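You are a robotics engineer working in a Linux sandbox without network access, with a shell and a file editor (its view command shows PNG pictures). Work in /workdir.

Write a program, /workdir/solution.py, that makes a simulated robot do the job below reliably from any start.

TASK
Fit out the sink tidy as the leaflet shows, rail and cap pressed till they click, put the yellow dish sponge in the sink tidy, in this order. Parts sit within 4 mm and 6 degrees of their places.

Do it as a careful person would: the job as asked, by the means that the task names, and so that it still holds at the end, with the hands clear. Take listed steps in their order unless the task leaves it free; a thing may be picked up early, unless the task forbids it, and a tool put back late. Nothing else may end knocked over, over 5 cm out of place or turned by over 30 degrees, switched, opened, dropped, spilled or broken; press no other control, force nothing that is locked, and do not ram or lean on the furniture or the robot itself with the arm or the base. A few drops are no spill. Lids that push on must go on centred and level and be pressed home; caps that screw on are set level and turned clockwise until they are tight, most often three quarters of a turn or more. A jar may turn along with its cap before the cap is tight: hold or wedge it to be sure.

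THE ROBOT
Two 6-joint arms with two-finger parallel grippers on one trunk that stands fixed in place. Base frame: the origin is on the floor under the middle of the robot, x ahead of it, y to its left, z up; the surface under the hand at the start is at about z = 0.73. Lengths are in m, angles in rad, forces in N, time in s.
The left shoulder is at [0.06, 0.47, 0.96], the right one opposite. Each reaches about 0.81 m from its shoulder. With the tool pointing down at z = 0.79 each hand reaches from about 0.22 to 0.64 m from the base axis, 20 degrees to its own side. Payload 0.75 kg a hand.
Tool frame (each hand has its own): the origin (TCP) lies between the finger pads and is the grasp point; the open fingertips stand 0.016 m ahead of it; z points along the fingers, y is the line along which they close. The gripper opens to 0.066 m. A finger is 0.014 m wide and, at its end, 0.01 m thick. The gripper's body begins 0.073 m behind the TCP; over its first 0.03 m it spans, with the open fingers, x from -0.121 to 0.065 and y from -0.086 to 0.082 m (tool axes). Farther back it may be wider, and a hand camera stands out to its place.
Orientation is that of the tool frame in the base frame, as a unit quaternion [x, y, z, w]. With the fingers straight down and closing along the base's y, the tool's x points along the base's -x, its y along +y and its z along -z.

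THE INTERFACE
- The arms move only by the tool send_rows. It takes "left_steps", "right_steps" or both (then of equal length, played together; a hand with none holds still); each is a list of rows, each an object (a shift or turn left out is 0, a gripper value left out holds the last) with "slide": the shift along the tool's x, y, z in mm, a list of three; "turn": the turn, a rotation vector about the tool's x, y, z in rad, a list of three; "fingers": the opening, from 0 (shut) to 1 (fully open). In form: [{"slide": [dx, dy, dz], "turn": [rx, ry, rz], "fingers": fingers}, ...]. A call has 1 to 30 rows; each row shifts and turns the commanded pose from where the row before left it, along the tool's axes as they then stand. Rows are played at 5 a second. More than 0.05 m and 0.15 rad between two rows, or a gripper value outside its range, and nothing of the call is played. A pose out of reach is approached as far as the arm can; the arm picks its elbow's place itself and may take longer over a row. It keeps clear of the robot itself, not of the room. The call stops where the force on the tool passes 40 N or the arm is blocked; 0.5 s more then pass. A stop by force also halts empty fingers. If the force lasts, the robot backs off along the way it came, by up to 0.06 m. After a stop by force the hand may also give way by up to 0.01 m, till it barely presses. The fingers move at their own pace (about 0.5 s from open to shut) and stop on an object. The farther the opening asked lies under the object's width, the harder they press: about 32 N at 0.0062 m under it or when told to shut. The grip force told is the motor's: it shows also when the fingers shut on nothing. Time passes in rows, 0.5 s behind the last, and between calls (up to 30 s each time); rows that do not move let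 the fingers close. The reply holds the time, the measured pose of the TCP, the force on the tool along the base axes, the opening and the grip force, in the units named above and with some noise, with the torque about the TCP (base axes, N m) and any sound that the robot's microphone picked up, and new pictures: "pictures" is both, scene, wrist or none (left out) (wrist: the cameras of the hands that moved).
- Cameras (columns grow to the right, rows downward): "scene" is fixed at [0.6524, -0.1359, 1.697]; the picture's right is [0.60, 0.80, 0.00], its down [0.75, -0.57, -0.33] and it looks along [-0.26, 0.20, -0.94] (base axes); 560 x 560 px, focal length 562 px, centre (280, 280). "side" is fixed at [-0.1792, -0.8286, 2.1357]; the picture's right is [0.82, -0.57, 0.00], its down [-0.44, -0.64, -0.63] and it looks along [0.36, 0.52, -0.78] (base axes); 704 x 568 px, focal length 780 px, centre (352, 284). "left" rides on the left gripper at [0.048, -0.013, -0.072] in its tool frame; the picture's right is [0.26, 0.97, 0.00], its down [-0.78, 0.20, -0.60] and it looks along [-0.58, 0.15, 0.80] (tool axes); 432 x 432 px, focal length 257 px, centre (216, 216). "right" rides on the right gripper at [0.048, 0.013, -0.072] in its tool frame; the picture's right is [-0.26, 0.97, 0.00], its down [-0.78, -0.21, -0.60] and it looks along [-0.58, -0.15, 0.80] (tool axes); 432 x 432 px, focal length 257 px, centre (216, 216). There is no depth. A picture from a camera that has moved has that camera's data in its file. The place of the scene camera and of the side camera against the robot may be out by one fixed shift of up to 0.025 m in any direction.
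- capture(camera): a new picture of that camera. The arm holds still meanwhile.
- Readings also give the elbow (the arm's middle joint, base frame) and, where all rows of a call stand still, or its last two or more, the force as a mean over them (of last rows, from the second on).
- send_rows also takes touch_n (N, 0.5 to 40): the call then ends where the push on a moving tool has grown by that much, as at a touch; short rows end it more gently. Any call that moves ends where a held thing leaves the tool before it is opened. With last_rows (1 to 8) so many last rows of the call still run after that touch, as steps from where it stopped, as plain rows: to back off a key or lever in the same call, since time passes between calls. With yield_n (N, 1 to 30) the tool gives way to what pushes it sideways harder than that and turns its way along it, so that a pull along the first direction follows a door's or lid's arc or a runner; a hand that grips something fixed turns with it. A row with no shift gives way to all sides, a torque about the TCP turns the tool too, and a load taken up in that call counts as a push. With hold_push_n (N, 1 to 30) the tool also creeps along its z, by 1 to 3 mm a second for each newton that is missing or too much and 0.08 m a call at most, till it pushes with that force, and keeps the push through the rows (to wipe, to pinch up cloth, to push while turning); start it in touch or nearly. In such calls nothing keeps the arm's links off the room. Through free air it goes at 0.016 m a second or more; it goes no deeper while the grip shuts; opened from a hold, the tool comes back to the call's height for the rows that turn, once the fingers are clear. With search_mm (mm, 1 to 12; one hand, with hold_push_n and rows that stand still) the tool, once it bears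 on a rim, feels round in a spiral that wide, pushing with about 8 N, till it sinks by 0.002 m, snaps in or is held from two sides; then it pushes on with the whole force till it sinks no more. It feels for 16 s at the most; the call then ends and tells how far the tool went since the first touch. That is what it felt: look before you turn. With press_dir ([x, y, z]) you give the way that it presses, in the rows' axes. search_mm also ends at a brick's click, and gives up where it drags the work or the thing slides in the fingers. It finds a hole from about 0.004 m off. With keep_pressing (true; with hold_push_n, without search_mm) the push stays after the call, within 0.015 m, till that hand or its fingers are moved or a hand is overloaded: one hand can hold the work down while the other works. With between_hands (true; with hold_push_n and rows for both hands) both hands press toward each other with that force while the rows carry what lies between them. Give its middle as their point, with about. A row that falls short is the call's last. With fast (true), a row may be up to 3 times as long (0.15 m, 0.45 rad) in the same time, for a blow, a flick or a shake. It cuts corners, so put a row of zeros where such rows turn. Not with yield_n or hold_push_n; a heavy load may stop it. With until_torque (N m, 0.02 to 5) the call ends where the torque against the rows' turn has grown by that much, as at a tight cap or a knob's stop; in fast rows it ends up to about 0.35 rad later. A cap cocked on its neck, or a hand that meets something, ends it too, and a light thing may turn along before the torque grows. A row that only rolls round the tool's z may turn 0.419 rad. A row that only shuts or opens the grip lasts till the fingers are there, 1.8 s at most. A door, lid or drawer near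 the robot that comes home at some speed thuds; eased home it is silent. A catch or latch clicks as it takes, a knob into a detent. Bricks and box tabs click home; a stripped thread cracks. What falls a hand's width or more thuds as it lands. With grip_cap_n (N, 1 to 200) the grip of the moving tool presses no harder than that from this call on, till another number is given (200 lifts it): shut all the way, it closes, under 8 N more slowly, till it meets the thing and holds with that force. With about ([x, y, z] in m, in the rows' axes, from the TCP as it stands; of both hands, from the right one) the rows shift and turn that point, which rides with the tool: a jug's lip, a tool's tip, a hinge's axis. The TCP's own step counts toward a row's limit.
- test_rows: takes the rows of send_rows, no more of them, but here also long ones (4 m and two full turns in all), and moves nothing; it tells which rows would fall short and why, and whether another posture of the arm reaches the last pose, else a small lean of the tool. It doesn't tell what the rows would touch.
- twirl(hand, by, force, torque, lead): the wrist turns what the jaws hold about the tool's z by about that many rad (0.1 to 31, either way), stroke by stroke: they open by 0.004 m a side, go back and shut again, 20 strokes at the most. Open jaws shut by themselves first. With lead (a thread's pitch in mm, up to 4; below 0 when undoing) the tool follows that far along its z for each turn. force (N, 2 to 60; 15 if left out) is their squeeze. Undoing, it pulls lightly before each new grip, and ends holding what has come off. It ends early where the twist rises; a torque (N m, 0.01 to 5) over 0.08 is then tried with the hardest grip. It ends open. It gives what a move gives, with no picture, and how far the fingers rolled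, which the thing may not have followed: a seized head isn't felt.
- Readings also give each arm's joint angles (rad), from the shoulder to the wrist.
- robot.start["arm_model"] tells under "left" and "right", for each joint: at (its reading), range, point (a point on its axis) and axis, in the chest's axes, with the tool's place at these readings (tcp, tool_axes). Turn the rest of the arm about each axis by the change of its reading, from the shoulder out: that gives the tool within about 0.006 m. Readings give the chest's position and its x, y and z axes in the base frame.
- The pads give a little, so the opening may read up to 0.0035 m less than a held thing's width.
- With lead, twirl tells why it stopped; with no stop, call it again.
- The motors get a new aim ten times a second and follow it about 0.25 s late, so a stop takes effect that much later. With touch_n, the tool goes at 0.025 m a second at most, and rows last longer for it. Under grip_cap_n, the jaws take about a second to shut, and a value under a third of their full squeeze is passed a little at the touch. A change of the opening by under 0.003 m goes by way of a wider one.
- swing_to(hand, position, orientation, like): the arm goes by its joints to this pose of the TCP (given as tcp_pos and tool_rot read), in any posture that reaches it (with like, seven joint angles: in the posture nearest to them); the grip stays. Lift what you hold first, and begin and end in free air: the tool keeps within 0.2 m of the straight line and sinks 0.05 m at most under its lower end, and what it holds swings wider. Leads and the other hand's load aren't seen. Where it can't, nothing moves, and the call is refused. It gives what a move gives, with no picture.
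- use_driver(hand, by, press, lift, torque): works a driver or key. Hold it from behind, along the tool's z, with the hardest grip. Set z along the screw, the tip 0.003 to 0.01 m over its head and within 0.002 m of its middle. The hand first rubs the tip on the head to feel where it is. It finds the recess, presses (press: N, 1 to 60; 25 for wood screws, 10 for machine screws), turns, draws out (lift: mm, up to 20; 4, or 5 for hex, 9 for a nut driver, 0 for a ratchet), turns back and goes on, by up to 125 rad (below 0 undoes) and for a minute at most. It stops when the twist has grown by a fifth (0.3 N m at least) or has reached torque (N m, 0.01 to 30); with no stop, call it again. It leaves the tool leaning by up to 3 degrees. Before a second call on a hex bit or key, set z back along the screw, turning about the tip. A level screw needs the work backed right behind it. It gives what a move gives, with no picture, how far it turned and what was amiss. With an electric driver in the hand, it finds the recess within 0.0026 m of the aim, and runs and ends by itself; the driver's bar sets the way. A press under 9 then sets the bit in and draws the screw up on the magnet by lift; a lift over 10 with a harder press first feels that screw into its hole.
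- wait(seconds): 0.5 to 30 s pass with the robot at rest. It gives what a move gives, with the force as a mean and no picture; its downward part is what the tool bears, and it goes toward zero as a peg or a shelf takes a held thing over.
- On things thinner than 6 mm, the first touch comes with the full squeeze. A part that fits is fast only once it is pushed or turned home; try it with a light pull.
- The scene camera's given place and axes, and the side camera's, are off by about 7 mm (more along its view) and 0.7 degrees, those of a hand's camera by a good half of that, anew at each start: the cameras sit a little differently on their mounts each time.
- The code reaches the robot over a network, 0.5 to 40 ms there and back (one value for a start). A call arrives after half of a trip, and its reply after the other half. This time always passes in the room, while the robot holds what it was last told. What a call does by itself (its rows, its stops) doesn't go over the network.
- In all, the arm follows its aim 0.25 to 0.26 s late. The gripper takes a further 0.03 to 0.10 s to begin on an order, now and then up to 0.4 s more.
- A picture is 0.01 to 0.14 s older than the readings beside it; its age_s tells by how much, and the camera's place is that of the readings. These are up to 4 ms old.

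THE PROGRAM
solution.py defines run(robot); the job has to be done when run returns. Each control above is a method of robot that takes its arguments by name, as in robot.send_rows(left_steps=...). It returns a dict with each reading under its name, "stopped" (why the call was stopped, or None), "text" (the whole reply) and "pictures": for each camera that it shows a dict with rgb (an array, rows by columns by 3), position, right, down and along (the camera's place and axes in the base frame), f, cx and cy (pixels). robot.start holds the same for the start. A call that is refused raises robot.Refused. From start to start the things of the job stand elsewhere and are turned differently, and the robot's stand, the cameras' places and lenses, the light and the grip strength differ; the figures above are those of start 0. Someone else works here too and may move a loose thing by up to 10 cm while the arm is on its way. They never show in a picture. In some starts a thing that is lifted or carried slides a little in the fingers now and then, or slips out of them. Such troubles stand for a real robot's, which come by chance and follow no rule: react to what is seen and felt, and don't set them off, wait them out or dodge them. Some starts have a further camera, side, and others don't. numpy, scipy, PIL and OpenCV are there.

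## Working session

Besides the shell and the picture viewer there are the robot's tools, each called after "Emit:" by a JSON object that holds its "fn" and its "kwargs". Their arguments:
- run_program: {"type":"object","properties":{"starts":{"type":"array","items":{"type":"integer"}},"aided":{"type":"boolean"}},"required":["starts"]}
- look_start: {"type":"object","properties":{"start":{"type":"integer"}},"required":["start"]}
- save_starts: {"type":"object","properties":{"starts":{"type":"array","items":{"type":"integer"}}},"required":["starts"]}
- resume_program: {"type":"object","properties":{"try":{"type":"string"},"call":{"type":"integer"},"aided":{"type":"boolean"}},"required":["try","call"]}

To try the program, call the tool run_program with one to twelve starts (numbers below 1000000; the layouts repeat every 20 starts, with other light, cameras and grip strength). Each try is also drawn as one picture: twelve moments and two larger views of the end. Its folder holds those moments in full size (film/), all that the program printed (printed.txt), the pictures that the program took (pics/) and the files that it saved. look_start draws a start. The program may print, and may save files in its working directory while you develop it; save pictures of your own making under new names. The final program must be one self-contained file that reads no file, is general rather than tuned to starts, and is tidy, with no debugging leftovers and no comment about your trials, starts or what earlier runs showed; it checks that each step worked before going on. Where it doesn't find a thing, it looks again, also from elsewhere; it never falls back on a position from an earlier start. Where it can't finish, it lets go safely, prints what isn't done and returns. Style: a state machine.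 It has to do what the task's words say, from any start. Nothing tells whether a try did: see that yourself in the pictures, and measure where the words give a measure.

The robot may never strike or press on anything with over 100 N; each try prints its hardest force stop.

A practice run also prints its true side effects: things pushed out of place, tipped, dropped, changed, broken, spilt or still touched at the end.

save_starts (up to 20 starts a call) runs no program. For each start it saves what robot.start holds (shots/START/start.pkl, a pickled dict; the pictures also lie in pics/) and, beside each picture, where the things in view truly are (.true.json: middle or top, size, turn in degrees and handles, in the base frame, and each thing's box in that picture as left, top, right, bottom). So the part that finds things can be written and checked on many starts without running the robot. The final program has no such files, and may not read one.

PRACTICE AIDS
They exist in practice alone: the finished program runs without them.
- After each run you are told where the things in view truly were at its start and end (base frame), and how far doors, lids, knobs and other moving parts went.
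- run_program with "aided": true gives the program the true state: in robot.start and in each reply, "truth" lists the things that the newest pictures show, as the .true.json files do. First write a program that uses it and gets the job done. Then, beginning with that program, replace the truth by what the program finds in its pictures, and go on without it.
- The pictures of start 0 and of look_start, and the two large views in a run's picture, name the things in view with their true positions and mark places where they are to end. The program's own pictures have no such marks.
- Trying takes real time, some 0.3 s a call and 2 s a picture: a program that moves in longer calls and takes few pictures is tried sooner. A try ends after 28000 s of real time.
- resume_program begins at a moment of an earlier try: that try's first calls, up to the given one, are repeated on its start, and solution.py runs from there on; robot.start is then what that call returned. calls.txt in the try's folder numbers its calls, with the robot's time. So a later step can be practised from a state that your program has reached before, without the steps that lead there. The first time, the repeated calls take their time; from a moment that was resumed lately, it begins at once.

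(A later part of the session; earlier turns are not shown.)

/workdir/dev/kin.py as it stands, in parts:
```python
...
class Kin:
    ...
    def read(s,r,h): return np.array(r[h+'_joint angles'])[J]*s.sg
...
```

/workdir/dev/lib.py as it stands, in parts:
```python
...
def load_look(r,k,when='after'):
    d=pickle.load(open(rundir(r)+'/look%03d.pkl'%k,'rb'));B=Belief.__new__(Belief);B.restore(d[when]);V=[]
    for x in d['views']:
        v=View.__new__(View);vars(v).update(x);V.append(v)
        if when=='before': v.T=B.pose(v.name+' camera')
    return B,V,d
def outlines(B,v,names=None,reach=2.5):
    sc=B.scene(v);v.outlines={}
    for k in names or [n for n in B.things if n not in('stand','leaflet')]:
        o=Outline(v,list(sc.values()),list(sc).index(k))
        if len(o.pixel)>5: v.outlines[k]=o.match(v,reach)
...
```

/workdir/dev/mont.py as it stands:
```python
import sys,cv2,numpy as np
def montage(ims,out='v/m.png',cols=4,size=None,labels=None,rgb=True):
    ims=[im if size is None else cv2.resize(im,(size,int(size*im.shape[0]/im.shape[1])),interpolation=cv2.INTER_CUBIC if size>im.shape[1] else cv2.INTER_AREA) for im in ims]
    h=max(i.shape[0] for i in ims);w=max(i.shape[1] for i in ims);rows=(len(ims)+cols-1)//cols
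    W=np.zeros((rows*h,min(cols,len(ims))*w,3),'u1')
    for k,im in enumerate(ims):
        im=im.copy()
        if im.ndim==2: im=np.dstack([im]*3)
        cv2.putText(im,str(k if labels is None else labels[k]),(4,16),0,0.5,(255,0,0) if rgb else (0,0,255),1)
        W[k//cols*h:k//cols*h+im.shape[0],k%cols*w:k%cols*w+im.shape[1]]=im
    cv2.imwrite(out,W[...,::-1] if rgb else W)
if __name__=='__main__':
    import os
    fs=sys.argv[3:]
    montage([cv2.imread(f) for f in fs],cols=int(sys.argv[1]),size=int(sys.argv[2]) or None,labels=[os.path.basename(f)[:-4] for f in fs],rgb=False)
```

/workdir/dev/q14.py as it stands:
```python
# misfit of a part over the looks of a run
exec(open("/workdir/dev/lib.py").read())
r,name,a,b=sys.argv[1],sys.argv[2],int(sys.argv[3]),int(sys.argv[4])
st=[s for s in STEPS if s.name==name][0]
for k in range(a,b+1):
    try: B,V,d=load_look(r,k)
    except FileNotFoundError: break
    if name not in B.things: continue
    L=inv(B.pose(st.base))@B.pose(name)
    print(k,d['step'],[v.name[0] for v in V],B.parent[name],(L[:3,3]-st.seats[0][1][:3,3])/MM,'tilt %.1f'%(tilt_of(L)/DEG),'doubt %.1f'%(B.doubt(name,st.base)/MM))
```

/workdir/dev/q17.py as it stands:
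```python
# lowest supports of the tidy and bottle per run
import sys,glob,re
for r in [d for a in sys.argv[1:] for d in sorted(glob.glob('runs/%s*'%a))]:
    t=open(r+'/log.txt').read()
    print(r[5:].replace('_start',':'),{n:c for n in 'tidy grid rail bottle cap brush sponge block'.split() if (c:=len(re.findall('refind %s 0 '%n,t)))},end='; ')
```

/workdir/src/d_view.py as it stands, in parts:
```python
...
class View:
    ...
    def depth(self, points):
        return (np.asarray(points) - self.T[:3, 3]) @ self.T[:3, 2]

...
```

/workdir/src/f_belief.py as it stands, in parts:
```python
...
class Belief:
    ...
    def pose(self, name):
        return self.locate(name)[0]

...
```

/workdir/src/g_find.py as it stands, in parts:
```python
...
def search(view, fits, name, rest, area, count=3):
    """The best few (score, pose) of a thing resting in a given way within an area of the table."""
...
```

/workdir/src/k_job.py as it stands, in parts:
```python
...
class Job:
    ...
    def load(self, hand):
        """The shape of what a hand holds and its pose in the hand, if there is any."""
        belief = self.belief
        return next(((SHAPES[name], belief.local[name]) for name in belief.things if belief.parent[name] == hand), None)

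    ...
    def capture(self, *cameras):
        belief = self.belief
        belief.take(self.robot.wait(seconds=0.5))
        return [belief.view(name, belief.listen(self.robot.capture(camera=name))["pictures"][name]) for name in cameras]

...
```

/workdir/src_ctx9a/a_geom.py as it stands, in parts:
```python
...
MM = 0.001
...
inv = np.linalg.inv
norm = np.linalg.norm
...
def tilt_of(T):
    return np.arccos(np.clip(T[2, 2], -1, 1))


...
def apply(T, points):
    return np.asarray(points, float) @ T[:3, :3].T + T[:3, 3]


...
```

Emit:
{"fn": "run_program", "kwargs": {"starts": [72,73,74,75,76,77,78,79,88,83,91,86]}}

```text
start 72: the program ran to its end; ended at 570 s after 354 calls; force stops 0; side effects: none; picture: runs/027_start72/film.png
truly, at the start (base frame, m): sink tidy middle [0.414, -0.085, 0.748], turned -93.0 degrees; drain grid middle [0.577, -0.051, 0.76], turned -87.0 degrees; soap bottle middle [0.345, -0.29, 0.783], turned 103.0 degrees; pot brush middle [0.427, -0.441, 0.769], turned -56.0 degrees; cloth rail middle [0.58, -0.361, 0.799], turned -85.0 degrees; soap cap middle [0.386, -0.365, 0.743], turned -49.0 degrees; dish sponge middle [0.445, 0.192, 0.75]; sink tidy top [0.407, -0.053, 0.741], turned -93.0 degrees; steel bowl middle [0.438, 0.234, 0.767], turned -81.0 degrees; rail block middle [0.58, -0.361, 0.75], turned -85.0 degrees; dish sponge middle [0.432, 0.275, 0.75]; leaflet middle [0.761, -0.058, 0.863], turned -89.0 degrees
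truly, at the end (base frame, m): sink tidy middle [0.414, -0.085, 0.748], turned -93.0 degrees; drain grid middle [0.408, -0.053, 0.765], turned -93.0 degrees; soap bottle middle [0.432, -0.181, 0.788], turned 86.0 degrees; pot brush middle [0.371, -0.177, 0.774], turned -13.0 degrees; cloth rail middle [0.481, -0.057, 0.799], turned -93.0 degrees; soap cap middle [0.432, -0.181, 0.846], turned -54.0 degrees; dish sponge middle [0.41, -0.052, 0.757]; sink tidy top [0.407, -0.053, 0.741], turned -93.0 degrees; dish sponge middle [0.432, 0.275, 0.75]; steel bowl middle [0.438, 0.234, 0.767], turned -81.0 degrees; rail block middle [0.58, -0.361, 0.75], turned -85.0 degrees
The tidy is fitted out and the sponge is in it.

start 73: the program ran to its end; ended at 594 s after 346 calls; force stops 0; side effects: none; picture: runs/027_start73/film.png
truly, at the start (base frame, m): sink tidy middle [0.308, -0.002, 0.748], turned -89.0 degrees; drain grid middle [0.474, 0.061, 0.76], turned -90.0 degrees; soap bottle middle [0.268, -0.224, 0.783], turned -82.0 degrees; pot brush middle [0.354, -0.227, 0.769], turned 133.0 degrees; cloth rail middle [0.476, -0.255, 0.799], turned -91.0 degrees; soap cap middle [0.228, -0.325, 0.743], turned -137.0 degrees; dish sponge middle [0.335, 0.262, 0.75]; sink tidy top [0.299, 0.029, 0.741], turned -89.0 degrees; rail block middle [0.476, -0.255, 0.75], turned -91.0 degrees; steel bowl middle [0.338, 0.304, 0.767], turned -95.0 degrees; dish sponge middle [0.342, 0.346, 0.75]; leaflet middle [0.646, 0.033, 0.863], turned -90.0 degrees
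truly, at the end (base frame, m): sink tidy middle [0.308, -0.002, 0.748], turned -89.0 degrees; drain grid middle [0.299, 0.028, 0.765], turned -89.0 degrees; soap bottle middle [0.332, -0.096, 0.788], turned 28.0 degrees; pot brush middle [0.271, -0.097, 0.774], turned -123.0 degrees; cloth rail middle [0.373, 0.03, 0.799], turned -89.0 degrees; soap cap middle [0.332, -0.096, 0.846], turned -156.0 degrees; dish sponge middle [0.302, 0.029, 0.757]; sink tidy top [0.299, 0.029, 0.741], turned -89.0 degrees; dish sponge middle [0.342, 0.346, 0.75]; steel bowl middle [0.338, 0.304, 0.767], turned -95.0 degrees; rail block middle [0.476, -0.255, 0.75], turned -91.0 degrees
The tidy is fitted out and the sponge is in it.

start 74: the program ran to its end; ended at 820 s after 484 calls; force stops 0; side effects: none; picture: runs/027_start74/film.png
truly, at the start (base frame, m): sink tidy middle [0.409, -0.003, 0.748], turned 86.0 degrees; drain grid middle [0.568, 0.055, 0.76], turned -90.0 degrees; soap bottle middle [0.436, -0.3, 0.783], turned 162.0 degrees; pot brush middle [0.331, -0.201, 0.769], turned 92.0 degrees; cloth rail middle [0.579, -0.164, 0.799], turned -80.0 degrees; soap cap middle [0.405, -0.194, 0.743], turned 112.0 degrees; dish sponge middle [0.478, 0.321, 0.75]; sink tidy top [0.415, -0.035, 0.741], turned 86.0 degrees; steel bowl middle [0.471, 0.362, 0.767], turned -80.0 degrees; dish sponge middle [0.464, 0.404, 0.75]
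truly, at the end (base frame, m): sink tidy middle [0.409, -0.003, 0.748], turned 86.0 degrees; drain grid middle [0.414, -0.035, 0.765], turned -94.0 degrees; soap bottle middle [0.393, 0.093, 0.788], turned -94.0 degrees; pot brush middle [0.454, 0.088, 0.774], turned -122.0 degrees; cloth rail middle [0.342, -0.029, 0.799], turned -94.0 degrees; soap cap middle [0.393, 0.093, 0.846], turned -9.0 degrees; dish sponge middle [0.419, -0.02, 0.757]; sink tidy top [0.415, -0.035, 0.741], turned 86.0 degrees; dish sponge middle [0.464, 0.404, 0.75]; steel bowl middle [0.471, 0.362, 0.767], turned -80.0 degrees
The tidy is fitted out and the sponge is in it.

start 75: the program ran to its end; ended at 629 s after 378 calls; force stops 0; side effects: none; picture: runs/027_start75/film.png
truly, at the start (base frame, m): sink tidy middle [0.342, -0.043, 0.748], turned -95.0 degrees; drain grid middle [0.519, -0.031, 0.76], turned -91.0 degrees; soap bottle middle [0.305, -0.281, 0.783], turned 164.0 degrees; pot brush middle [0.392, -0.287, 0.769], turned -144.0 degrees; cloth rail middle [0.543, -0.308, 0.799], turned -93.0 degrees; soap cap middle [0.354, -0.368, 0.743], turned 136.0 degrees; dish sponge middle [0.395, 0.24, 0.75]; sink tidy top [0.336, -0.011, 0.741], turned -95.0 degrees; steel bowl middle [0.385, 0.28, 0.767], turned -76.0 degrees; dish sponge middle [0.375, 0.321, 0.75]; rail block middle [0.543, -0.308, 0.75], turned -93.0 degrees; leaflet middle [0.713, 0.016, 0.863], turned -85.0 degrees
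truly, at the end (base frame, m): sink tidy middle [0.342, -0.043, 0.748], turned -95.0 degrees; drain grid middle [0.335, -0.013, 0.765], turned -96.0 degrees; soap bottle middle [0.355, -0.142, 0.788], turned 56.0 degrees; pot brush middle [0.293, -0.133, 0.774], turned 71.0 degrees; cloth rail middle [0.41, -0.019, 0.799], turned -95.0 degrees; soap cap middle [0.355, -0.142, 0.846], turned -84.0 degrees; dish sponge middle [0.34, 0.001, 0.757]; sink tidy top [0.336, -0.012, 0.741], turned -95.0 degrees; dish sponge middle [0.375, 0.321, 0.75]; steel bowl middle [0.385, 0.28, 0.767], turned -76.0 degrees; rail block middle [0.542, -0.308, 0.75], turned -93.0 degrees
The tidy is fitted out and the sponge is in it.

start 76: the program ran to its end; ended at 554 s after 335 calls; force stops 0; side effects: none; picture: runs/027_start76/film.png
truly, at the start (base frame, m): sink tidy middle [0.374, -0.093, 0.748], turned -83.0 degrees; drain grid middle [0.571, -0.064, 0.76], turned -93.0 degrees; soap bottle middle [0.433, -0.279, 0.783], turned 11.0 degrees; pot brush middle [0.46, -0.44, 0.769], turned -166.0 degrees; cloth rail middle [0.577, -0.285, 0.799], turned -111.0 degrees; soap cap middle [0.441, -0.37, 0.743], turned -178.0 degrees; dish sponge middle [0.444, 0.185, 0.75]; sink tidy top [0.362, -0.063, 0.741], turned -83.0 degrees; steel bowl middle [0.449, 0.226, 0.767], turned -98.0 degrees; rail block middle [0.577, -0.285, 0.75], turned -111.0 degrees; dish sponge middle [0.455, 0.268, 0.75]
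truly, at the end (base frame, m): sink tidy middle [0.374, -0.093, 0.748], turned -83.0 degrees; drain grid middle [0.361, -0.062, 0.765], turned -83.0 degrees; soap bottle middle [0.408, -0.185, 0.788], turned -31.0 degrees; pot brush middle [0.346, -0.191, 0.774], turned -132.0 degrees; cloth rail middle [0.435, -0.054, 0.799], turned -83.0 degrees; soap cap middle [0.408, -0.185, 0.846], turned -48.0 degrees; dish sponge middle [0.361, -0.063, 0.757]; sink tidy top [0.362, -0.063, 0.741], turned -83.0 degrees; dish sponge middle [0.455, 0.268, 0.75]; steel bowl middle [0.449, 0.226, 0.767], turned -98.0 degrees
The tidy is fitted out and the sponge is in it.

start 77: the program ran to its end; ended at 711 s after 418 calls; force stops 0; side effects: none; picture: runs/027_start77/film.png
truly, at the start (base frame, m): sink tidy middle [0.339, 0.004, 0.748], turned -101.0 degrees; drain grid middle [0.52, 0.064, 0.76], turned -88.0 degrees; soap bottle middle [0.352, -0.235, 0.783], turned -166.0 degrees; pot brush middle [0.673, -0.169, 0.769], turned -127.0 degrees; cloth rail middle [0.536, -0.175, 0.799], turned -79.0 degrees; soap cap middle [0.409, -0.304, 0.743], turned -16.0 degrees; dish sponge middle [0.384, 0.336, 0.75]; sink tidy top [0.337, 0.036, 0.741], turned -101.0 degrees; steel bowl middle [0.385, 0.378, 0.767], turned -92.0 degrees; dish sponge middle [0.387, 0.42, 0.75]; leaflet middle [0.701, 0.101, 0.863], turned -91.0 degrees
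truly, at the end (base frame, m): sink tidy middle [0.34, 0.004, 0.748], turned -100.0 degrees; drain grid middle [0.337, 0.035, 0.765], turned -101.0 degrees; soap bottle middle [0.344, -0.093, 0.788], turned 161.0 degrees; pot brush middle [0.285, -0.081, 0.774], turned -14.0 degrees; cloth rail middle [0.41, 0.023, 0.799], turned -100.0 degrees; soap cap middle [0.344, -0.093, 0.846], turned 29.0 degrees; dish sponge middle [0.333, 0.037, 0.757]; sink tidy top [0.337, 0.036, 0.741], turned -100.0 degrees; dish sponge middle [0.387, 0.42, 0.75]; steel bowl middle [0.385, 0.378, 0.767], turned -92.0 degrees
The tidy is fitted out and the sponge is in it.

start 78: the program ran to its end; ended at 634 s after 372 calls; force stops 0; side effects: none; picture: runs/027_start78/film.png
truly, at the start (base frame, m): sink tidy middle [0.294, 0.054, 0.748], turned -96.0 degrees; drain grid middle [0.485, 0.145, 0.76], turned -102.0 degrees; soap bottle middle [0.333, -0.196, 0.783], turned -83.0 degrees; pot brush middle [0.313, -0.275, 0.769], turned 167.0 degrees; cloth rail middle [0.454, -0.093, 0.799], turned -84.0 degrees; soap cap middle [0.219, -0.162, 0.743], turned 135.0 degrees; dish sponge middle [0.335, 0.382, 0.75]; sink tidy top [0.289, 0.086, 0.741], turned -96.0 degrees; steel bowl middle [0.336, 0.424, 0.767], turned -92.0 degrees; leaflet middle [0.676, 0.228, 0.863], turned -89.0 degrees; dish sponge middle [0.338, 0.466, 0.75]; rail block middle [0.454, -0.093, 0.75], turned -84.0 degrees
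truly, at the end (base frame, m): sink tidy middle [0.295, 0.055, 0.748], turned -96.0 degrees; drain grid middle [0.29, 0.087, 0.765], turned 84.0 degrees; soap bottle middle [0.309, -0.04, 0.788], turned 63.0 degrees; pot brush middle [0.245, -0.032, 0.774], turned 18.0 degrees; cloth rail middle [0.363, 0.079, 0.799], turned -96.0 degrees; soap cap middle [0.309, -0.04, 0.846], turned 98.0 degrees; dish sponge middle [0.288, 0.102, 0.757]; sink tidy top [0.29, 0.087, 0.741], turned -96.0 degrees; steel bowl middle [0.336, 0.424, 0.767], turned -92.0 degrees; dish sponge middle [0.338, 0.466, 0.75]
The tidy is fitted out and the sponge is in it.

start 79: the program ran to its end; ended at 712 s after 399 calls; force stops 0; side effects: none; picture: runs/027_start79/film.png
truly, at the start (base frame, m): sink tidy middle [0.442, -0.051, 0.748], turned 104.0 degrees; drain grid middle [0.619, 0.04, 0.76], turned -90.0 degrees; soap bottle middle [0.473, -0.282, 0.783], turned 40.0 degrees; pot brush middle [0.381, -0.279, 0.769], turned 173.0 degrees; cloth rail middle [0.639, -0.209, 0.799], turned -99.0 degrees; soap cap middle [0.565, -0.261, 0.743], turned 177.0 degrees; dish sponge middle [0.519, 0.256, 0.75]; sink tidy top [0.457, -0.079, 0.741], turned 104.0 degrees; steel bowl middle [0.513, 0.298, 0.767], turned -82.0 degrees
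truly, at the end (base frame, m): sink tidy middle [0.442, -0.051, 0.748], turned 104.0 degrees; drain grid middle [0.457, -0.08, 0.765], turned -76.0 degrees; soap bottle middle [0.397, 0.033, 0.788], turned -55.0 degrees; pot brush middle [0.457, 0.049, 0.774], turned -33.0 degrees; cloth rail middle [0.386, -0.097, 0.799], turned -76.0 degrees; soap cap middle [0.397, 0.033, 0.846], turned -140.0 degrees; dish sponge middle [0.453, -0.062, 0.757]; sink tidy top [0.457, -0.079, 0.741], turned 104.0 degrees; dish sponge middle [0.507, 0.34, 0.75]; steel bowl middle [0.513, 0.298, 0.767], turned -82.0 degrees
The tidy is fitted out and the sponge is in it.

start 88: the program ran to its end; ended at 590 s after 359 calls; force stops 0; side effects: none; picture: runs/027_start88/film.png
truly, at the start (base frame, m): sink tidy middle [0.381, -0.093, 0.748], turned -80.0 degrees; drain grid middle [0.562, -0.057, 0.76], turned -85.0 degrees; soap bottle middle [0.353, -0.367, 0.783], turned 55.0 degrees; pot brush middle [0.316, -0.287, 0.769], turned 97.0 degrees; cloth rail middle [0.571, -0.293, 0.799], turned -54.0 degrees; soap cap middle [0.386, -0.446, 0.743], turned 162.0 degrees; dish sponge middle [0.471, 0.167, 0.75]; sink tidy top [0.367, -0.064, 0.741], turned -80.0 degrees; steel bowl middle [0.462, 0.208, 0.767], turned -79.0 degrees; dish sponge middle [0.454, 0.249, 0.75]; rail block middle [0.571, -0.293, 0.75], turned -54.0 degrees; leaflet middle [0.766, -0.051, 0.863], turned -91.0 degrees
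truly, at the end (base frame, m): sink tidy middle [0.381, -0.093, 0.748], turned -79.0 degrees; drain grid middle [0.367, -0.064, 0.765], turned -80.0 degrees; soap bottle middle [0.421, -0.181, 0.788], turned -85.0 degrees; pot brush middle [0.359, -0.194, 0.774], turned -1.0 degrees; cloth rail middle [0.44, -0.05, 0.799], turned 101.0 degrees; soap cap middle [0.421, -0.181, 0.846], turned -20.0 degrees; dish sponge middle [0.367, -0.064, 0.757]; sink tidy top [0.368, -0.064, 0.741], turned -79.0 degrees; dish sponge middle [0.454, 0.249, 0.75]; steel bowl middle [0.462, 0.208, 0.767], turned -79.0 degrees; rail block middle [0.571, -0.293, 0.75], turned -54.0 degrees
The tidy is fitted out and the sponge is in it.

start 83: the program ran to its end; ended at 592 s after 359 calls; force stops 0; side effects: none; picture: runs/027_start83/film.png
truly, at the start (base frame, m): sink tidy middle [0.4, -0.126, 0.748], turned -88.0 degrees; drain grid middle [0.569, -0.06, 0.76], turned -90.0 degrees; soap bottle middle [0.433, -0.405, 0.783], turned -99.0 degrees; pot brush middle [0.593, -0.445, 0.769], turned 23.0 degrees; cloth rail middle [0.593, -0.273, 0.799], turned -85.0 degrees; soap cap middle [0.293, -0.305, 0.743], turned -60.0 degrees; dish sponge middle [0.411, 0.149, 0.75]; sink tidy top [0.39, -0.095, 0.741], turned -88.0 degrees; steel bowl middle [0.412, 0.191, 0.767], turned -92.0 degrees; dish sponge middle [0.413, 0.233, 0.75]; rail block middle [0.593, -0.273, 0.75], turned -85.0 degrees; leaflet middle [0.748, 0.063, 0.863], turned -87.0 degrees
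truly, at the end (base frame, m): sink tidy middle [0.4, -0.126, 0.748], turned -88.0 degrees; drain grid middle [0.39, -0.096, 0.765], turned -88.0 degrees; soap bottle middle [0.428, -0.219, 0.788], turned 100.0 degrees; pot brush middle [0.365, -0.222, 0.774], turned 94.0 degrees; cloth rail middle [0.464, -0.092, 0.799], turned -87.0 degrees; soap cap middle [0.428, -0.219, 0.846], turned -14.0 degrees; dish sponge middle [0.389, -0.082, 0.757]; sink tidy top [0.39, -0.096, 0.741], turned -88.0 degrees; dish sponge middle [0.413, 0.233, 0.75]; steel bowl middle [0.412, 0.191, 0.767], turned -92.0 degrees
The tidy is fitted out and the sponge is in it.

start 91: the program ran to its end; ended at 609 s after 352 calls; force stops 0; side effects: none; picture: runs/027_start91/film.png
truly, at the start (base frame, m): sink tidy middle [0.34, -0.084, 0.748], turned 76.0 degrees; drain grid middle [0.53, -0.03, 0.76], turned 90.0 degrees; soap bottle middle [0.395, -0.289, 0.783], turned -134.0 degrees; pot brush middle [0.273, -0.308, 0.769], turned -162.0 degrees; cloth rail middle [0.56, -0.25, 0.799], turned -86.0 degrees; soap cap middle [0.484, -0.357, 0.743], turned -122.0 degrees; dish sponge middle [0.422, 0.204, 0.75]; sink tidy top [0.34, -0.116, 0.741], turned 76.0 degrees; steel bowl middle [0.415, 0.245, 0.767], turned -80.0 degrees; dish sponge middle [0.408, 0.287, 0.75]; rail block middle [0.56, -0.25, 0.75], turned -86.0 degrees; leaflet middle [0.722, 0.012, 0.863], turned -89.0 degrees
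truly, at the end (base frame, m): sink tidy middle [0.34, -0.084, 0.748], turned 76.0 degrees; drain grid middle [0.34, -0.116, 0.765], turned 76.0 degrees; soap bottle middle [0.343, 0.014, 0.788], turned 130.0 degrees; pot brush middle [0.402, -0.002, 0.774], turned -103.0 degrees; cloth rail middle [0.269, -0.098, 0.799], turned 76.0 degrees; soap cap middle [0.343, 0.014, 0.846], turned 139.0 degrees; dish sponge middle [0.341, -0.099, 0.757]; sink tidy top [0.34, -0.116, 0.741], turned 76.0 degrees; dish sponge middle [0.408, 0.287, 0.75]; steel bowl middle [0.415, 0.245, 0.767], turned -80.0 degrees
The tidy is fitted out and the sponge is in it.

start 86: the program ran to its end; ended at 629 s after 380 calls; force stops 0; side effects: none; picture: runs/027_start86/film.png
truly, at the start (base frame, m): sink tidy middle [0.415, -0.053, 0.748], turned -87.0 degrees; drain grid middle [0.588, -0.034, 0.76], turned -94.0 degrees; soap bottle middle [0.425, -0.305, 0.783], turned 136.0 degrees; pot brush middle [0.454, -0.397, 0.769], turned 148.0 degrees; cloth rail middle [0.608, -0.257, 0.799], turned -81.0 degrees; soap cap middle [0.521, -0.344, 0.743], turned -174.0 degrees; dish sponge middle [0.496, 0.205, 0.75]; sink tidy top [0.405, -0.023, 0.741], turned -87.0 degrees; steel bowl middle [0.501, 0.247, 0.767], turned -97.0 degrees; dish sponge middle [0.506, 0.288, 0.75]; rail block middle [0.608, -0.257, 0.75], turned -81.0 degrees
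truly, at the end (base frame, m): sink tidy middle [0.415, -0.053, 0.748], turned -87.0 degrees; drain grid middle [0.404, -0.022, 0.765], turned -87.0 degrees; soap bottle middle [0.443, -0.149, 0.788], turned 138.0 degrees; pot brush middle [0.381, -0.151, 0.774], turned 27.0 degrees; cloth rail middle [0.479, -0.019, 0.799], turned -87.0 degrees; soap cap middle [0.443, -0.149, 0.846], turned 29.0 degrees; dish sponge middle [0.406, -0.025, 0.757]; sink tidy top [0.405, -0.023, 0.741], turned -87.0 degrees; dish sponge middle [0.506, 0.288, 0.75]; steel bowl middle [0.501, 0.247, 0.767], turned -97.0 degrees
The tidy is fitted out and the sponge is in it.
```

```bash
cd /workdir && cat > dev/off.py <<'E'
# off.py < lines "start tx ty yaw gx gy bx by brx bry rx ry" in mm
import sys,numpy as np
S=[(-31.1,0),(94.5,31.2),(94.5,-31.2),(-31.1,73.6)];A=[]
for l in sys.stdin:
    v=list(map(float,l.split()))
    if not v: continue
    a=np.radians(v[3]);R=np.array([[np.cos(a),-np.sin(a)],[np.sin(a),np.cos(a)]]);o=np.array(v[1:3])-R@[0,8]
    e=[R.T@(np.array(v[4+2*k:6+2*k])-o)-s for k,s in enumerate(S)];A.append(e)
    print(int(v[0]),*['%s %.1f'%(n,np.linalg.norm(x)) for n,x in zip(('grid','bottle','brush','rail'),e)])
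print('mean',np.mean(A,0).round(1).tolist(),'max',np.linalg.norm(A,axis=2).max(0).round(1))
E
python3 dev/off.py <<'E'
72 414 -85 -93 408 -53 432 -181 371 -177 481 -57
73 308 -2 -89 299 28 332 -96 271 -97 373 30
74 409 -3 86 414 -35 393 93 454 88 342 -29
75 342 -43 -95 335 -13 355 -142 293 -133 410 -19
76 374 -93 -83 361 -62 408 -185 346 -191 435 -54
77 340 4 -100 337 35 344 -93 285 -81 410 23
78 295 55 -96 290 87 309 -40 245 -32 363 79
79 442 -51 104 457 -80 397 33 457 49 386 -97
88 381 -93 -79 367 -64 421 -181 359 -194 440 -50
83 400 -126 -88 390 -96 428 -219 365 -222 464 -92
91 340 -84 76 340 -116 343 14 402 -2 269 -98
86 415 -53 -87 404 -22 443 -149 381 -151 479 -19
E
python3 dev/sum.py 027; python3 dev/q17.py 027
```

```text
72 grid 0.6 bottle 0.5 brush 1.1 rail 0.4
73 grid 1.1 bottle 0.8 brush 0.6 rail 0.2
74 grid 0.9 bottle 0.6 brush 0.9 rail 0.8
75 grid 2.4 bottle 3.4 brush 1.9 rail 1.3
76 grid 1.7 bottle 1.2 brush 0.8 rail 0.3
77 grid 1.1 bottle 2.4 brush 1.3 rail 0.2
78 grid 0.4 bottle 1.6 brush 3.1 rail 0.5
79 grid 0.8 bottle 2.1 brush 1.2 rail 0.1
88 grid 0.2 bottle 0.9 brush 1.7 rail 0.5
83 grid 1.2 bottle 1.6 brush 0.9 rail 0.8
91 grid 0.3 bottle 2.7 brush 1.1 rail 0.4
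86 grid 1.4 bottle 2.8 brush 1.6 rail 0.5
mean [[0.1, -0.4], [0.4, -0.6], [-0.4, -0.3], [0.2, -0.1]] max [2.4 3.4 3.1 1.3]
72 | gri/r 0.8 | rai/r 1.0 | bot/r 0.6 | cap/r 0.2 | bru/r 1.2 | spo/l 20.0 END 570s 769s
73 | gri/l 1.0 | rai/r 0.4 | bot/r 0.9 | cap/r 1.1 | bru/r 1.6 | spo/l 18.3 END 594s 897s
74 | gri/l 1.7 | rai/r 3.9 det | bot/r 1.3 | bot/l 1.2 | cap/r RETREAT@247 MOVED@251 cap 0.2 det | bru/r det 1.1 | bru/l 1.3 | spo/l 29.4 END 820s 1028s
75 | gri/r 1.3 | rai/r 2.5 | bot/r 1.6 | cap/r aim3 0.3 | bru/r 1.2 | spo/l 10.7 END 629s 871s
76 | gri/r 1.1 | rai/r 0.7 | bot/r 0.9 | cap/r F8 0.2 | bru/r 0.6 | spo/l 19.5 END 554s 724s
77 | gri/l 1.5 | rai/r 1.0 | bot/r 1.5 | cap/r F8 0.6 det | bru/r | bot/r det | bru/r 1.1 | bot/r | bru/r 2.0 | spo/l 3.5 END 711s 964s
78 | gri/l 0.9 | rai/r 0.4 | bot/r 1.5 | cap/r 0.7 | bru/r 2.8 | bru/l | spo/l 10.3 END 634s 921s
79 | gri/l 0.5 | rai/r 1.7 | bot/r 1.0 | cap/r F8 0.9 det | bru/r 2.1 | bru/l 1.4 | spo/l 27.6 END 712s 977s
83 | gri/r 1.2 | rai/r 0.9 | bot/r 2.1 | cap/r MOVED@208 cap 0.3 | bru/r 1.5 | spo/l 28.7 END 592s 793s
86 | gri/r 1.4 | rai/r 1.4 | bot/r 1.2 | cap/r F8 0.6 | bru/r SLIP@269 0.7 | spo/l 17.0 END 630s 855s
88 | gri/r 0.2 | rai/r 3.7 | bot/r 1.0 | cap/r F8 0.0 | bru/r 0.4 | spo/l 18.4 END 590s 794s
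91 | gri/r 1.0 | rai/r 0.7 | bot/r 2.2 | cap/r 0.7 | bru/r 1.1 | spo/l 29.3 END 609s 873s
027:72 {'rail': 3, 'sponge': 4}; 027:73 {'bottle': 2, 'cap': 1, 'brush': 1, 'sponge': 5}; 027:74 {'grid': 2, 'cap': 3, 'brush': 3, 'sponge': 4}; 027:75 {'tidy': 2, 'brush': 1, 'sponge': 5}; 027:76 {'rail': 2, 'brush': 1, 'sponge': 4}; 027:77 {'tidy': 1, 'rail': 1, 'bottle': 4, 'sponge': 5}; 027:78 {'rail': 1, 'bottle': 1, 'brush': 4, 'sponge': 4}; 027:79 {'tidy': 4, 'grid': 3, 'bottle': 3, 'cap': 2, 'brush': 1, 'sponge': 5}; 027:83 {'tidy': 3, 'rail': 1, 'cap': 3, 'sponge': 5}; 027:86 {'grid': 2, 'rail': 1, 'cap': 1, 'brush': 4, 'sponge': 4}; 027:88 {'grid': 1, 'cap': 1, 'sponge': 7, 'block': 2}; 027:91 {'tidy': 2, 'grid': 1, 'rail': 1, 'bottle': 6, 'cap': 2, 'brush': 2, 'sponge': 4}; 
```

```bash
cd /workdir && ./py dev/q15.py 027 | cut -c1-170; ./py dev/q14.py 027_start75 bottle 31 70 | awk '{printf "%s; ", $0} NR%2==0{print ""}' | sed "s/'//g; s/tidy//g; s/doubt [0-9.]*//g"; ./py dev/q14.py 027_start78 brush 48 70 | sed "s/'//g; s/tidy//g; s/doubt [0-9.]*//g" | tr '\n' ';'
```

```text
027:72 r ju( 0.2  0.8) ch(-0.1 -0.1) ai(-0.5 -0.3) af(-0.8 -0.3) en(-0.4 -0.4) | rel 1.2 tool [-1.1 -0.6 -0. ] z1.3 | press (-0.3 -0.1) end 0.6
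027:73 r ju( 0.2 -0.1) ch( 0.3  0.0) ai( 0.2  0.7) af(-0.1  0.2) en(-0.2  0.7) | rel 0.9 tool [-0.9 -0.   0. ] z2.1 | press (-0.3 -0.5) end 0.8
027:74 r ju(-0.2 -0.0) ch(-0.2  0.6) ai( 0.1  0.1) af( 0.8  0.3) en( 0.0  0.8) | rel 0.4 tool [ 0.1  0.3 -0.1] z2.7 | press ( 0.6  0.1) end 0.8
027:75 r ju(-0.0 -0.3) ch(-0.3 -1.1) ai(-0.6 -2.6) af(-0.5 -2.4) en( 0.0 -2.0) | rel 2.3 tool [-2.3 -0.3  0. ] z1.8 | press ( 0.1  0.1) end 2.0
027:76 r ju( 0.7  0.5) ch( 0.5 -0.5) ai( 0.1 -1.5) af(-0.2 -1.7) en(-0.1 -0.4) | rel 2.1 tool [-2.  -0.8 -0. ] z0.8 | press (-0.3 -0.2) end 0.5
027:77 r ju(-1.0  0.2) ch(-1.2  0.3) ai(-1.0  0.2) af(-1.2  0.1) en(-1.8  0.9) | rel 0.1 tool [-0.1  0.   0. ] z3.3 | press (-0.2 -0.1) end 2.0
027:78 r ju( 0.6 -0.1) ch( 0.7  0.9) ai( 0.8  1.1) af( 1.3  0.8) en( 1.2  1.0) | rel 1.3 tool [-1.3 -0.1  0. ] z2.3 | press ( 0.5 -0.3) end 1.6
027:79 r ju( 0.9 -0.4) ch( 0.6 -0.6) ai( 0.9 -1.3) af( 1.1 -2.2) en( 1.4 -2.3) | rel 0.9 tool [-0.8 -0.2 -0.2] z0.5 | press ( 0.2 -0.9) end 2.7
027:83 r ju( 0.1 -0.6) ch( 1.1  1.3) ai( 1.1  0.9) af( 1.2  0.9) en( 1.1  1.3) | rel 1.8 tool [-1.5 -1.   0. ] z0.9 | press ( 0.1 -0.1) end 1.8
027:86 r ju( 0.5 -0.6) ch( 0.1 -1.1) ai( 0.1 -2.4) af( 0.2 -2.3) en(-0.9 -1.5) | rel 1.8 tool [-1.8 -0.6 -0. ] z2.1 | press ( 0.1  0.1) end 1.7
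027:88 r ju( 0.1 -0.3) ch(-0.2 -0.6) ai(-0.6  0.7) af(-0.4  0.9) en( 0.1  0.8) | rel 1.1 tool [-1.   0.4  0.2] z1.4 | press ( 0.1  0.2) end 0.8
027:91 r ju( 0.3 -0.5) ch( 2.0 -0.0) ai( 1.8  0.8) af( 1.8  1.0) en( 1.9  0.6) | rel 2.0 tool [-1.6 -1.2  0. ] z3.4 | press ( 0.0  0.2) end 2.0
31 bottle [r, s] right [ 3.69 -0.84 41.9 ] tilt 0.6 ; 32 bottle [r] right [ 0.44  0.43 33.24] tilt 0.1 ; 
33 bottle [r] right [-0.33  2.07  2.62] tilt 0.4 ; 34 bottle [r] right [ 0.29 -0.    1.83] tilt 0.3 ; 
35 bottle [r, s]  [ 1.12 -0.19  1.07] tilt 0.1 ; 36 bottle [s]  [ 1.27 -0.21  1.15] tilt 0.1 ; 
37 cap [r, s]  [ 1.4  -0.23  1.14] tilt 0.1 ; 38 cap [r, s]  [ 1.5  -0.23  1.15] tilt 0.1 ; 
39 cap [r]  [ 1.5  -0.24  1.15] tilt 0.1 ; 40 cap [r, s]  [ 1.61 -0.23  1.16] tilt 0.1 ; 
41 cap [r, s]  [ 2.36 -0.2   1.  ] tilt 0.1 ; 42 cap [r]  [ 2.48 -0.27  0.96] tilt 0.1 ; 
43 cap [r]  [ 2.61 -0.34  0.93] tilt 0.1 ; 44 cap [r]  [ 2.62 -0.31  0.91] tilt 0.1 ; 
45 cap [r]  [ 2.61 -0.33  0.89] tilt 0.1 ; 46 cap [r, s]  [ 2.48 -0.23  0.99] tilt 0.1 ; 
47 cap [s]  [ 2.47 -0.08  1.01] tilt 0.1 ; 48 brush [r, s]  [ 2.43 -0.03  1.02] tilt 0.1 ; 
49 brush [r, s]  [ 2.4  -0.01  1.03] tilt 0.1 ; 50 brush [r]  [ 2.4  -0.01  1.03] tilt 0.1 ; 
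51 brush [r, s]  [2.41 0.01 1.03] tilt 0.1 ; 52 brush [r, s]  [1.95 0.01 1.05] tilt 0.1 ; 
53 brush [r]  [ 1.87 -0.08  1.01] tilt 0.1 ; 54 brush [r]  [ 1.92 -0.11  1.02] tilt 0.1 ; 
55 brush [r, s]  [ 1.9  -0.29  0.96] tilt 0.1 ; 56 brush [s]  [ 1.94 -0.12  0.99] tilt 0.1 ; 
57 sponge [l, s]  [2.03 0.   1.  ] tilt 0.1 ; 58 sponge [l, s]  [2.09 0.04 1.01] tilt 0.1 ; 
59 sponge [l]  [2.09 0.04 1.01] tilt 0.1 ; 60 sponge [l, s]  [2.16 0.06 1.01] tilt 0.1 ; 
61 sponge [l, s]  [2.18 0.05 0.95] tilt 0.1 ; 62 sponge [l]  [2.14 0.03 0.91] tilt 0.2 ; 
63 sponge [l]  [2.14 0.02 0.89] tilt 0.2 ; 64 sponge [l]  [2.13 0.02 0.87] tilt 0.2 ; 
65 sponge [l, s]  [2.05 0.23 0.85] tilt 0.2 ; 66 sponge [s]  [2.03 0.23 0.85] tilt 0.2 ; 
48 brush [r] None [231.37  93.    -4.7 ] tilt 0.2 ;49 brush [r, s] right [227.93  93.43  48.3 ] tilt 1.0 ;50 brush [r, s] right [ 6.04 -0.58 39.03] tilt 1.2 ;51 brush [r] right [-1.36 -0.33 35.2 ] tilt 0.2 ;52 brush [r] right [-1.92 -1.9   1.45] tilt 0.5 ;53 brush [r] right [-2.67  0.32  4.26] tilt 0.3 ;54 brush [r] right [-0.12 -0.23  3.9 ] tilt 0.1 ;55 brush [r, s]  [-2.73 -0.48  0.17] tilt 0.1 ;56 brush [s]  [-2.77 -0.48  0.09] tilt 0.1 ;57 brush [l, s]  [-2.63 -0.54  0.16] tilt 0.0 ;58 brush [s]  [-2.67 -0.55  0.17] tilt 0.0 ;59 sponge [l, s]  [-2.71 -0.57  0.15] tilt 0.1 ;60 sponge [l, s]  [-2.76 -0.56  0.14] tilt 0.1 ;61 sponge [l]  [-2.76 -0.56  0.13] tilt 0.1 ;62 sponge [l, s]  [-2.8  -0.54  0.13] tilt 0.1 ;63 sponge [l, s]  [-2.93 -0.62  0.11] tilt 0.1 ;64 sponge [l]  [-2.94 -0.62  0.11] tilt 0.2 ;65 sponge [l]  [-2.94 -0.62  0.11] tilt 0.2 ;66 sponge [l, s]  [-3.2  -0.73  0.11] tilt 0.2 ;67 sponge [s]  [-3.2  -0.7   0.12] tilt 0.2 ;
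```

```bash
cd /workdir && cat > dev/q21.py <<'E'
# residuals of a round part's outline by height and side, in the looks of given states
exec(open("/workdir/dev/lib.py").read())
import re,collections
name=sys.argv[1];acc=collections.defaultdict(list);pit=[]
for r in [d for a in sys.argv[2:] for d in sorted(glob.glob('runs/%s*'%a))]:
    state=None;seen=set();up=None
    for l in open(r+'/log.txt'):
        m=re.search(r'STATE (\w+) (\w+) (\w+)',l)
        if m: state=m.groups()
        m=re.search(r'look#(\d+)',l)
        if m and state[1]==name and state[0] in('line_up','take','lift','aim','judge') and state[0] not in seen:
            seen.add(state[0]);B,V,_=load_look(r[5:],int(m.group(1)));v=V[0];h=state[2]
            if v.name!=h or name not in B.things: continue
            T=B.pose(name)
            if abs(B.pose(h)[2,2])<.93 or tilt_of(T)>.1: continue
            a=(inv(v.T)@T)[:3,2];mount=B.mount[h][:3,:3]@a;p=np.degrees(np.arctan2(mount[0],-mount[2]))
            if state[0]=='take': up=p
            elif up is not None: pit.append((state[0],p-up))
            outlines(B,v,[name],3)
            if name not in v.outlines: continue
            o=v.outlines[name];c=apply(inv(T),v.T[:3,3]);c=c[:2]/norm(c[:2])
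            side=(o.local[:,:2]@c)/norm(o.local[:,:2],axis=1);mm=o.offset*v.depth(apply(T,o.local))/v.f/MM
            for z,s,q,e,px in zip(o.local[:,2]/MM,side,o.quality,mm,o.offset):
                if q>0: acc[state[0],int(round(z/4)*4),'near' if s>.6 else 'far' if s<-.5 else 'side'].append(e)
keys=sorted({k[1:] for k in acc})
for k in keys:
    row=['%5.2f(%4d)'%(np.median(acc[(s,*k)]),len(acc[(s,*k)])) if len(acc[(s,*k)])>40 else ' '*11 for s in('line_up','take','lift','aim','judge')]
    if ''.join(row).strip(): print('%4d %-4s'%k,*row)
for s in('lift','aim','judge'): x=[p for t,p in pit if t==s];print(s,'pitch change %.2f +- %.2f'%(np.median(x),np.std(x)),len(x))
E
./py dev/q21.py bottle 022 026 027
```

```text
   4 near -0.04( 592) -0.08( 720)  0.01( 713) -0.08( 504) -0.13(  53)
   4 side -0.02(  98) -0.08( 133) -0.07( 127)  0.02( 104)            
   8 side             -0.06(  45) -0.22(  44)                        
  12 side             -0.06(  44) -0.13(  41) -0.05(  47)            
  16 side             -0.05(  41)             -0.05(  43)            
  36 near -0.14( 590) -0.02( 788) -0.03( 749) -0.02( 757) -0.11( 632)
  36 side                                      0.19(  65)  0.14(  72)
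  40 side                                      0.16(  53)  0.13(  73)
  44 side                                      0.19(  51)  0.17(  76)
  48 side                                                  0.16(  65)
  52 side                                                  0.17(  45)
  72 near  0.11( 765)  0.08(1127)  0.02(1050)  0.01(1055)  0.01(1059)
  72 side  0.13( 100)  0.10( 122)  0.08(  52) -0.01(  47)  0.00(  49)
  76 side -0.02(  59) -0.11(  99)                                    
  80 near -0.01( 130) -0.05( 105) -0.05(  65) -0.01(  51) -0.02(  59)
  80 side -0.05( 783) -0.06( 425)  0.03( 125)  0.01( 141)  0.05( 124)
  84 far  -0.00( 528)  0.02( 200) -0.04( 168) -0.00( 187)  0.00( 172)
  84 side  0.05( 237) -0.07( 457) -0.07( 242) -0.10( 305) -0.03( 331)
  96 far              -0.09(  75) -0.12(  64) -0.13(  67) -0.13(  67)
  96 side             -0.10( 262) -0.13( 221) -0.14( 245) -0.16( 251)
 104 far   0.03( 291)  0.01( 148)  0.00( 129)  0.01( 129) -0.01( 125)
 104 side             -0.10( 278) -0.12( 223) -0.13( 263) -0.17( 280)
 108 far               0.23( 373)  0.13( 311)  0.14( 359)  0.10( 369)
lift pitch change 0.13 +- 0.15 32
aim pitch change -0.09 +- 0.25 32
judge pitch change -0.28 +- 0.38 32
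```

```bash
cd /workdir && grep -n "STATE release bottle" runs/027_start75/log.txt runs/027_start76/log.txt; grep -E "^ *(18[0-9]|19[0-9])\b" runs/027_start75/calls.txt | cut -c1-120 | head -24; cat > solution.py <<'E'
import pickle
def run(robot):
    out=[]
    def snap():
        r=robot.wait(seconds=0.5);out.append((r,robot.capture(camera='right')['pictures']['right']))
    snap()
    robot.send_rows(right_steps=[{'fingers':1.0}],grip_cap_n=200);snap();snap()
    pickle.dump(out,open('exp.pkl','wb'))
E
```

```text
runs/027_start75/log.txt:181:208 313s STATE release bottle right
runs/027_start76/log.txt:156:186 287s STATE release bottle right
180 270.0 s send_rows
181 271.0 s wait
182 271.0 s capture
183 272.7 s send_rows
184 275.6 s send_rows
185 276.6 s wait
186 276.7 s capture
187 276.7 s capture
188 282.4 s send_rows
189 283.4 s wait
190 283.4 s capture
191 283.5 s capture
192 285.0 s send_rows
193 286.8 s send_rows
194 289.1 s send_rows
195 290.2 s send_rows
196 291.9 s send_rows
197 294.2 s send_rows
198 295.3 s wait
199 295.3 s capture
```

Emit:
{"fn": "resume_program", "kwargs": {"try": "027_start75", "call": 208}}

```text
start 75: the program ran to its end; ended at 317 s after 7 calls; force stops 0; side effects: none; picture: runs/028_start75/film.png
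truly, at the start (base frame, m): sink tidy middle [0.342, -0.043, 0.748], turned -95.0 degrees; drain grid middle [0.519, -0.031, 0.76], turned -91.0 degrees; soap bottle middle [0.305, -0.281, 0.783], turned 164.0 degrees; pot brush middle [0.392, -0.287, 0.769], turned -144.0 degrees; cloth rail middle [0.543, -0.308, 0.799], turned -93.0 degrees; soap cap middle [0.354, -0.368, 0.743], turned 136.0 degrees; dish sponge middle [0.395, 0.24, 0.75]; sink tidy top [0.336, -0.011, 0.741], turned -95.0 degrees; steel bowl middle [0.385, 0.28, 0.767], turned -76.0 degrees; dish sponge middle [0.375, 0.321, 0.75]; rail block middle [0.543, -0.308, 0.75], turned -93.0 degrees; leaflet middle [0.713, 0.016, 0.863], turned -85.0 degrees
truly, at the end (base frame, m): sink tidy middle [0.342, -0.043, 0.748], turned -95.0 degrees; drain grid middle [0.338, -0.011, 0.765], turned -96.0 degrees; soap bottle middle [0.356, -0.141, 0.788], turned 56.0 degrees; pot brush middle [0.392, -0.287, 0.769], turned -144.0 degrees; cloth rail middle [0.41, -0.019, 0.799], turned -95.0 degrees; soap cap middle [0.354, -0.368, 0.743], turned 136.0 degrees; dish sponge middle [0.395, 0.24, 0.75]; sink tidy top [0.336, -0.012, 0.741], turned -95.0 degrees; rail block middle [0.543, -0.308, 0.75], turned -93.0 degrees; dish sponge middle [0.375, 0.321, 0.75]; steel bowl middle [0.385, 0.28, 0.767], turned -76.0 degrees; leaflet middle [0.713, 0.016, 0.863], turned -85.0 degrees
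```

```bash
cd /workdir && ./build dev && cat > dev/q22.py <<'E'
exec(open("/workdir/dev/lib.py").read())
o=pickle.load(open('runs/028_start75/exp.pkl','rb'))
for r,p in o: print(r['right_tcp_pos'],r['right_width'],np.round(p['position'],4))
g=[cv2.cvtColor(p['rgb'],cv2.COLOR_RGB2GRAY) for _,p in o]
ov=np.dstack([g[0],g[1],g[1]])
montage([o[0][1]['rgb'],o[1][1]['rgb'],np.uint8(255*(ov/255.)**.6)],cols=3,size=600,labels=['held','opened','red=held cyan=opened'])
def sh(box):
    x0,y0,x1,y1=box;a=np.float32(g[0][y0:y1,x0:x1]);W=np.eye(2,3,dtype='f4');W[:,2]=x0,y0
    cc,W=cv2.findTransformECC(a,np.float32(g[1]),W,cv2.MOTION_TRANSLATION);return round(cc,3),W[:,2]-(x0,y0)
print('grid',sh((60,0,230,60)),'mouth',sh((185,280,265,345)),'label',sh((185,100,260,135)))
E
./py dev/q22.py
```

```text
2062 lines
[0.3551, -0.1351, 0.8025] 0.05 [ 0.37 -0.09  0.88]
[0.3547, -0.1356, 0.805] 0.0659 [ 0.37 -0.09  0.88]
[0.3548, -0.1357, 0.8051] 0.0659 [ 0.37 -0.09  0.88]
grid (0.992, array([ 2.69, -0.98])) mouth (0.994, array([ 0.08, -9.48])) label (0.994, array([ 0.56, -1.97]))
```

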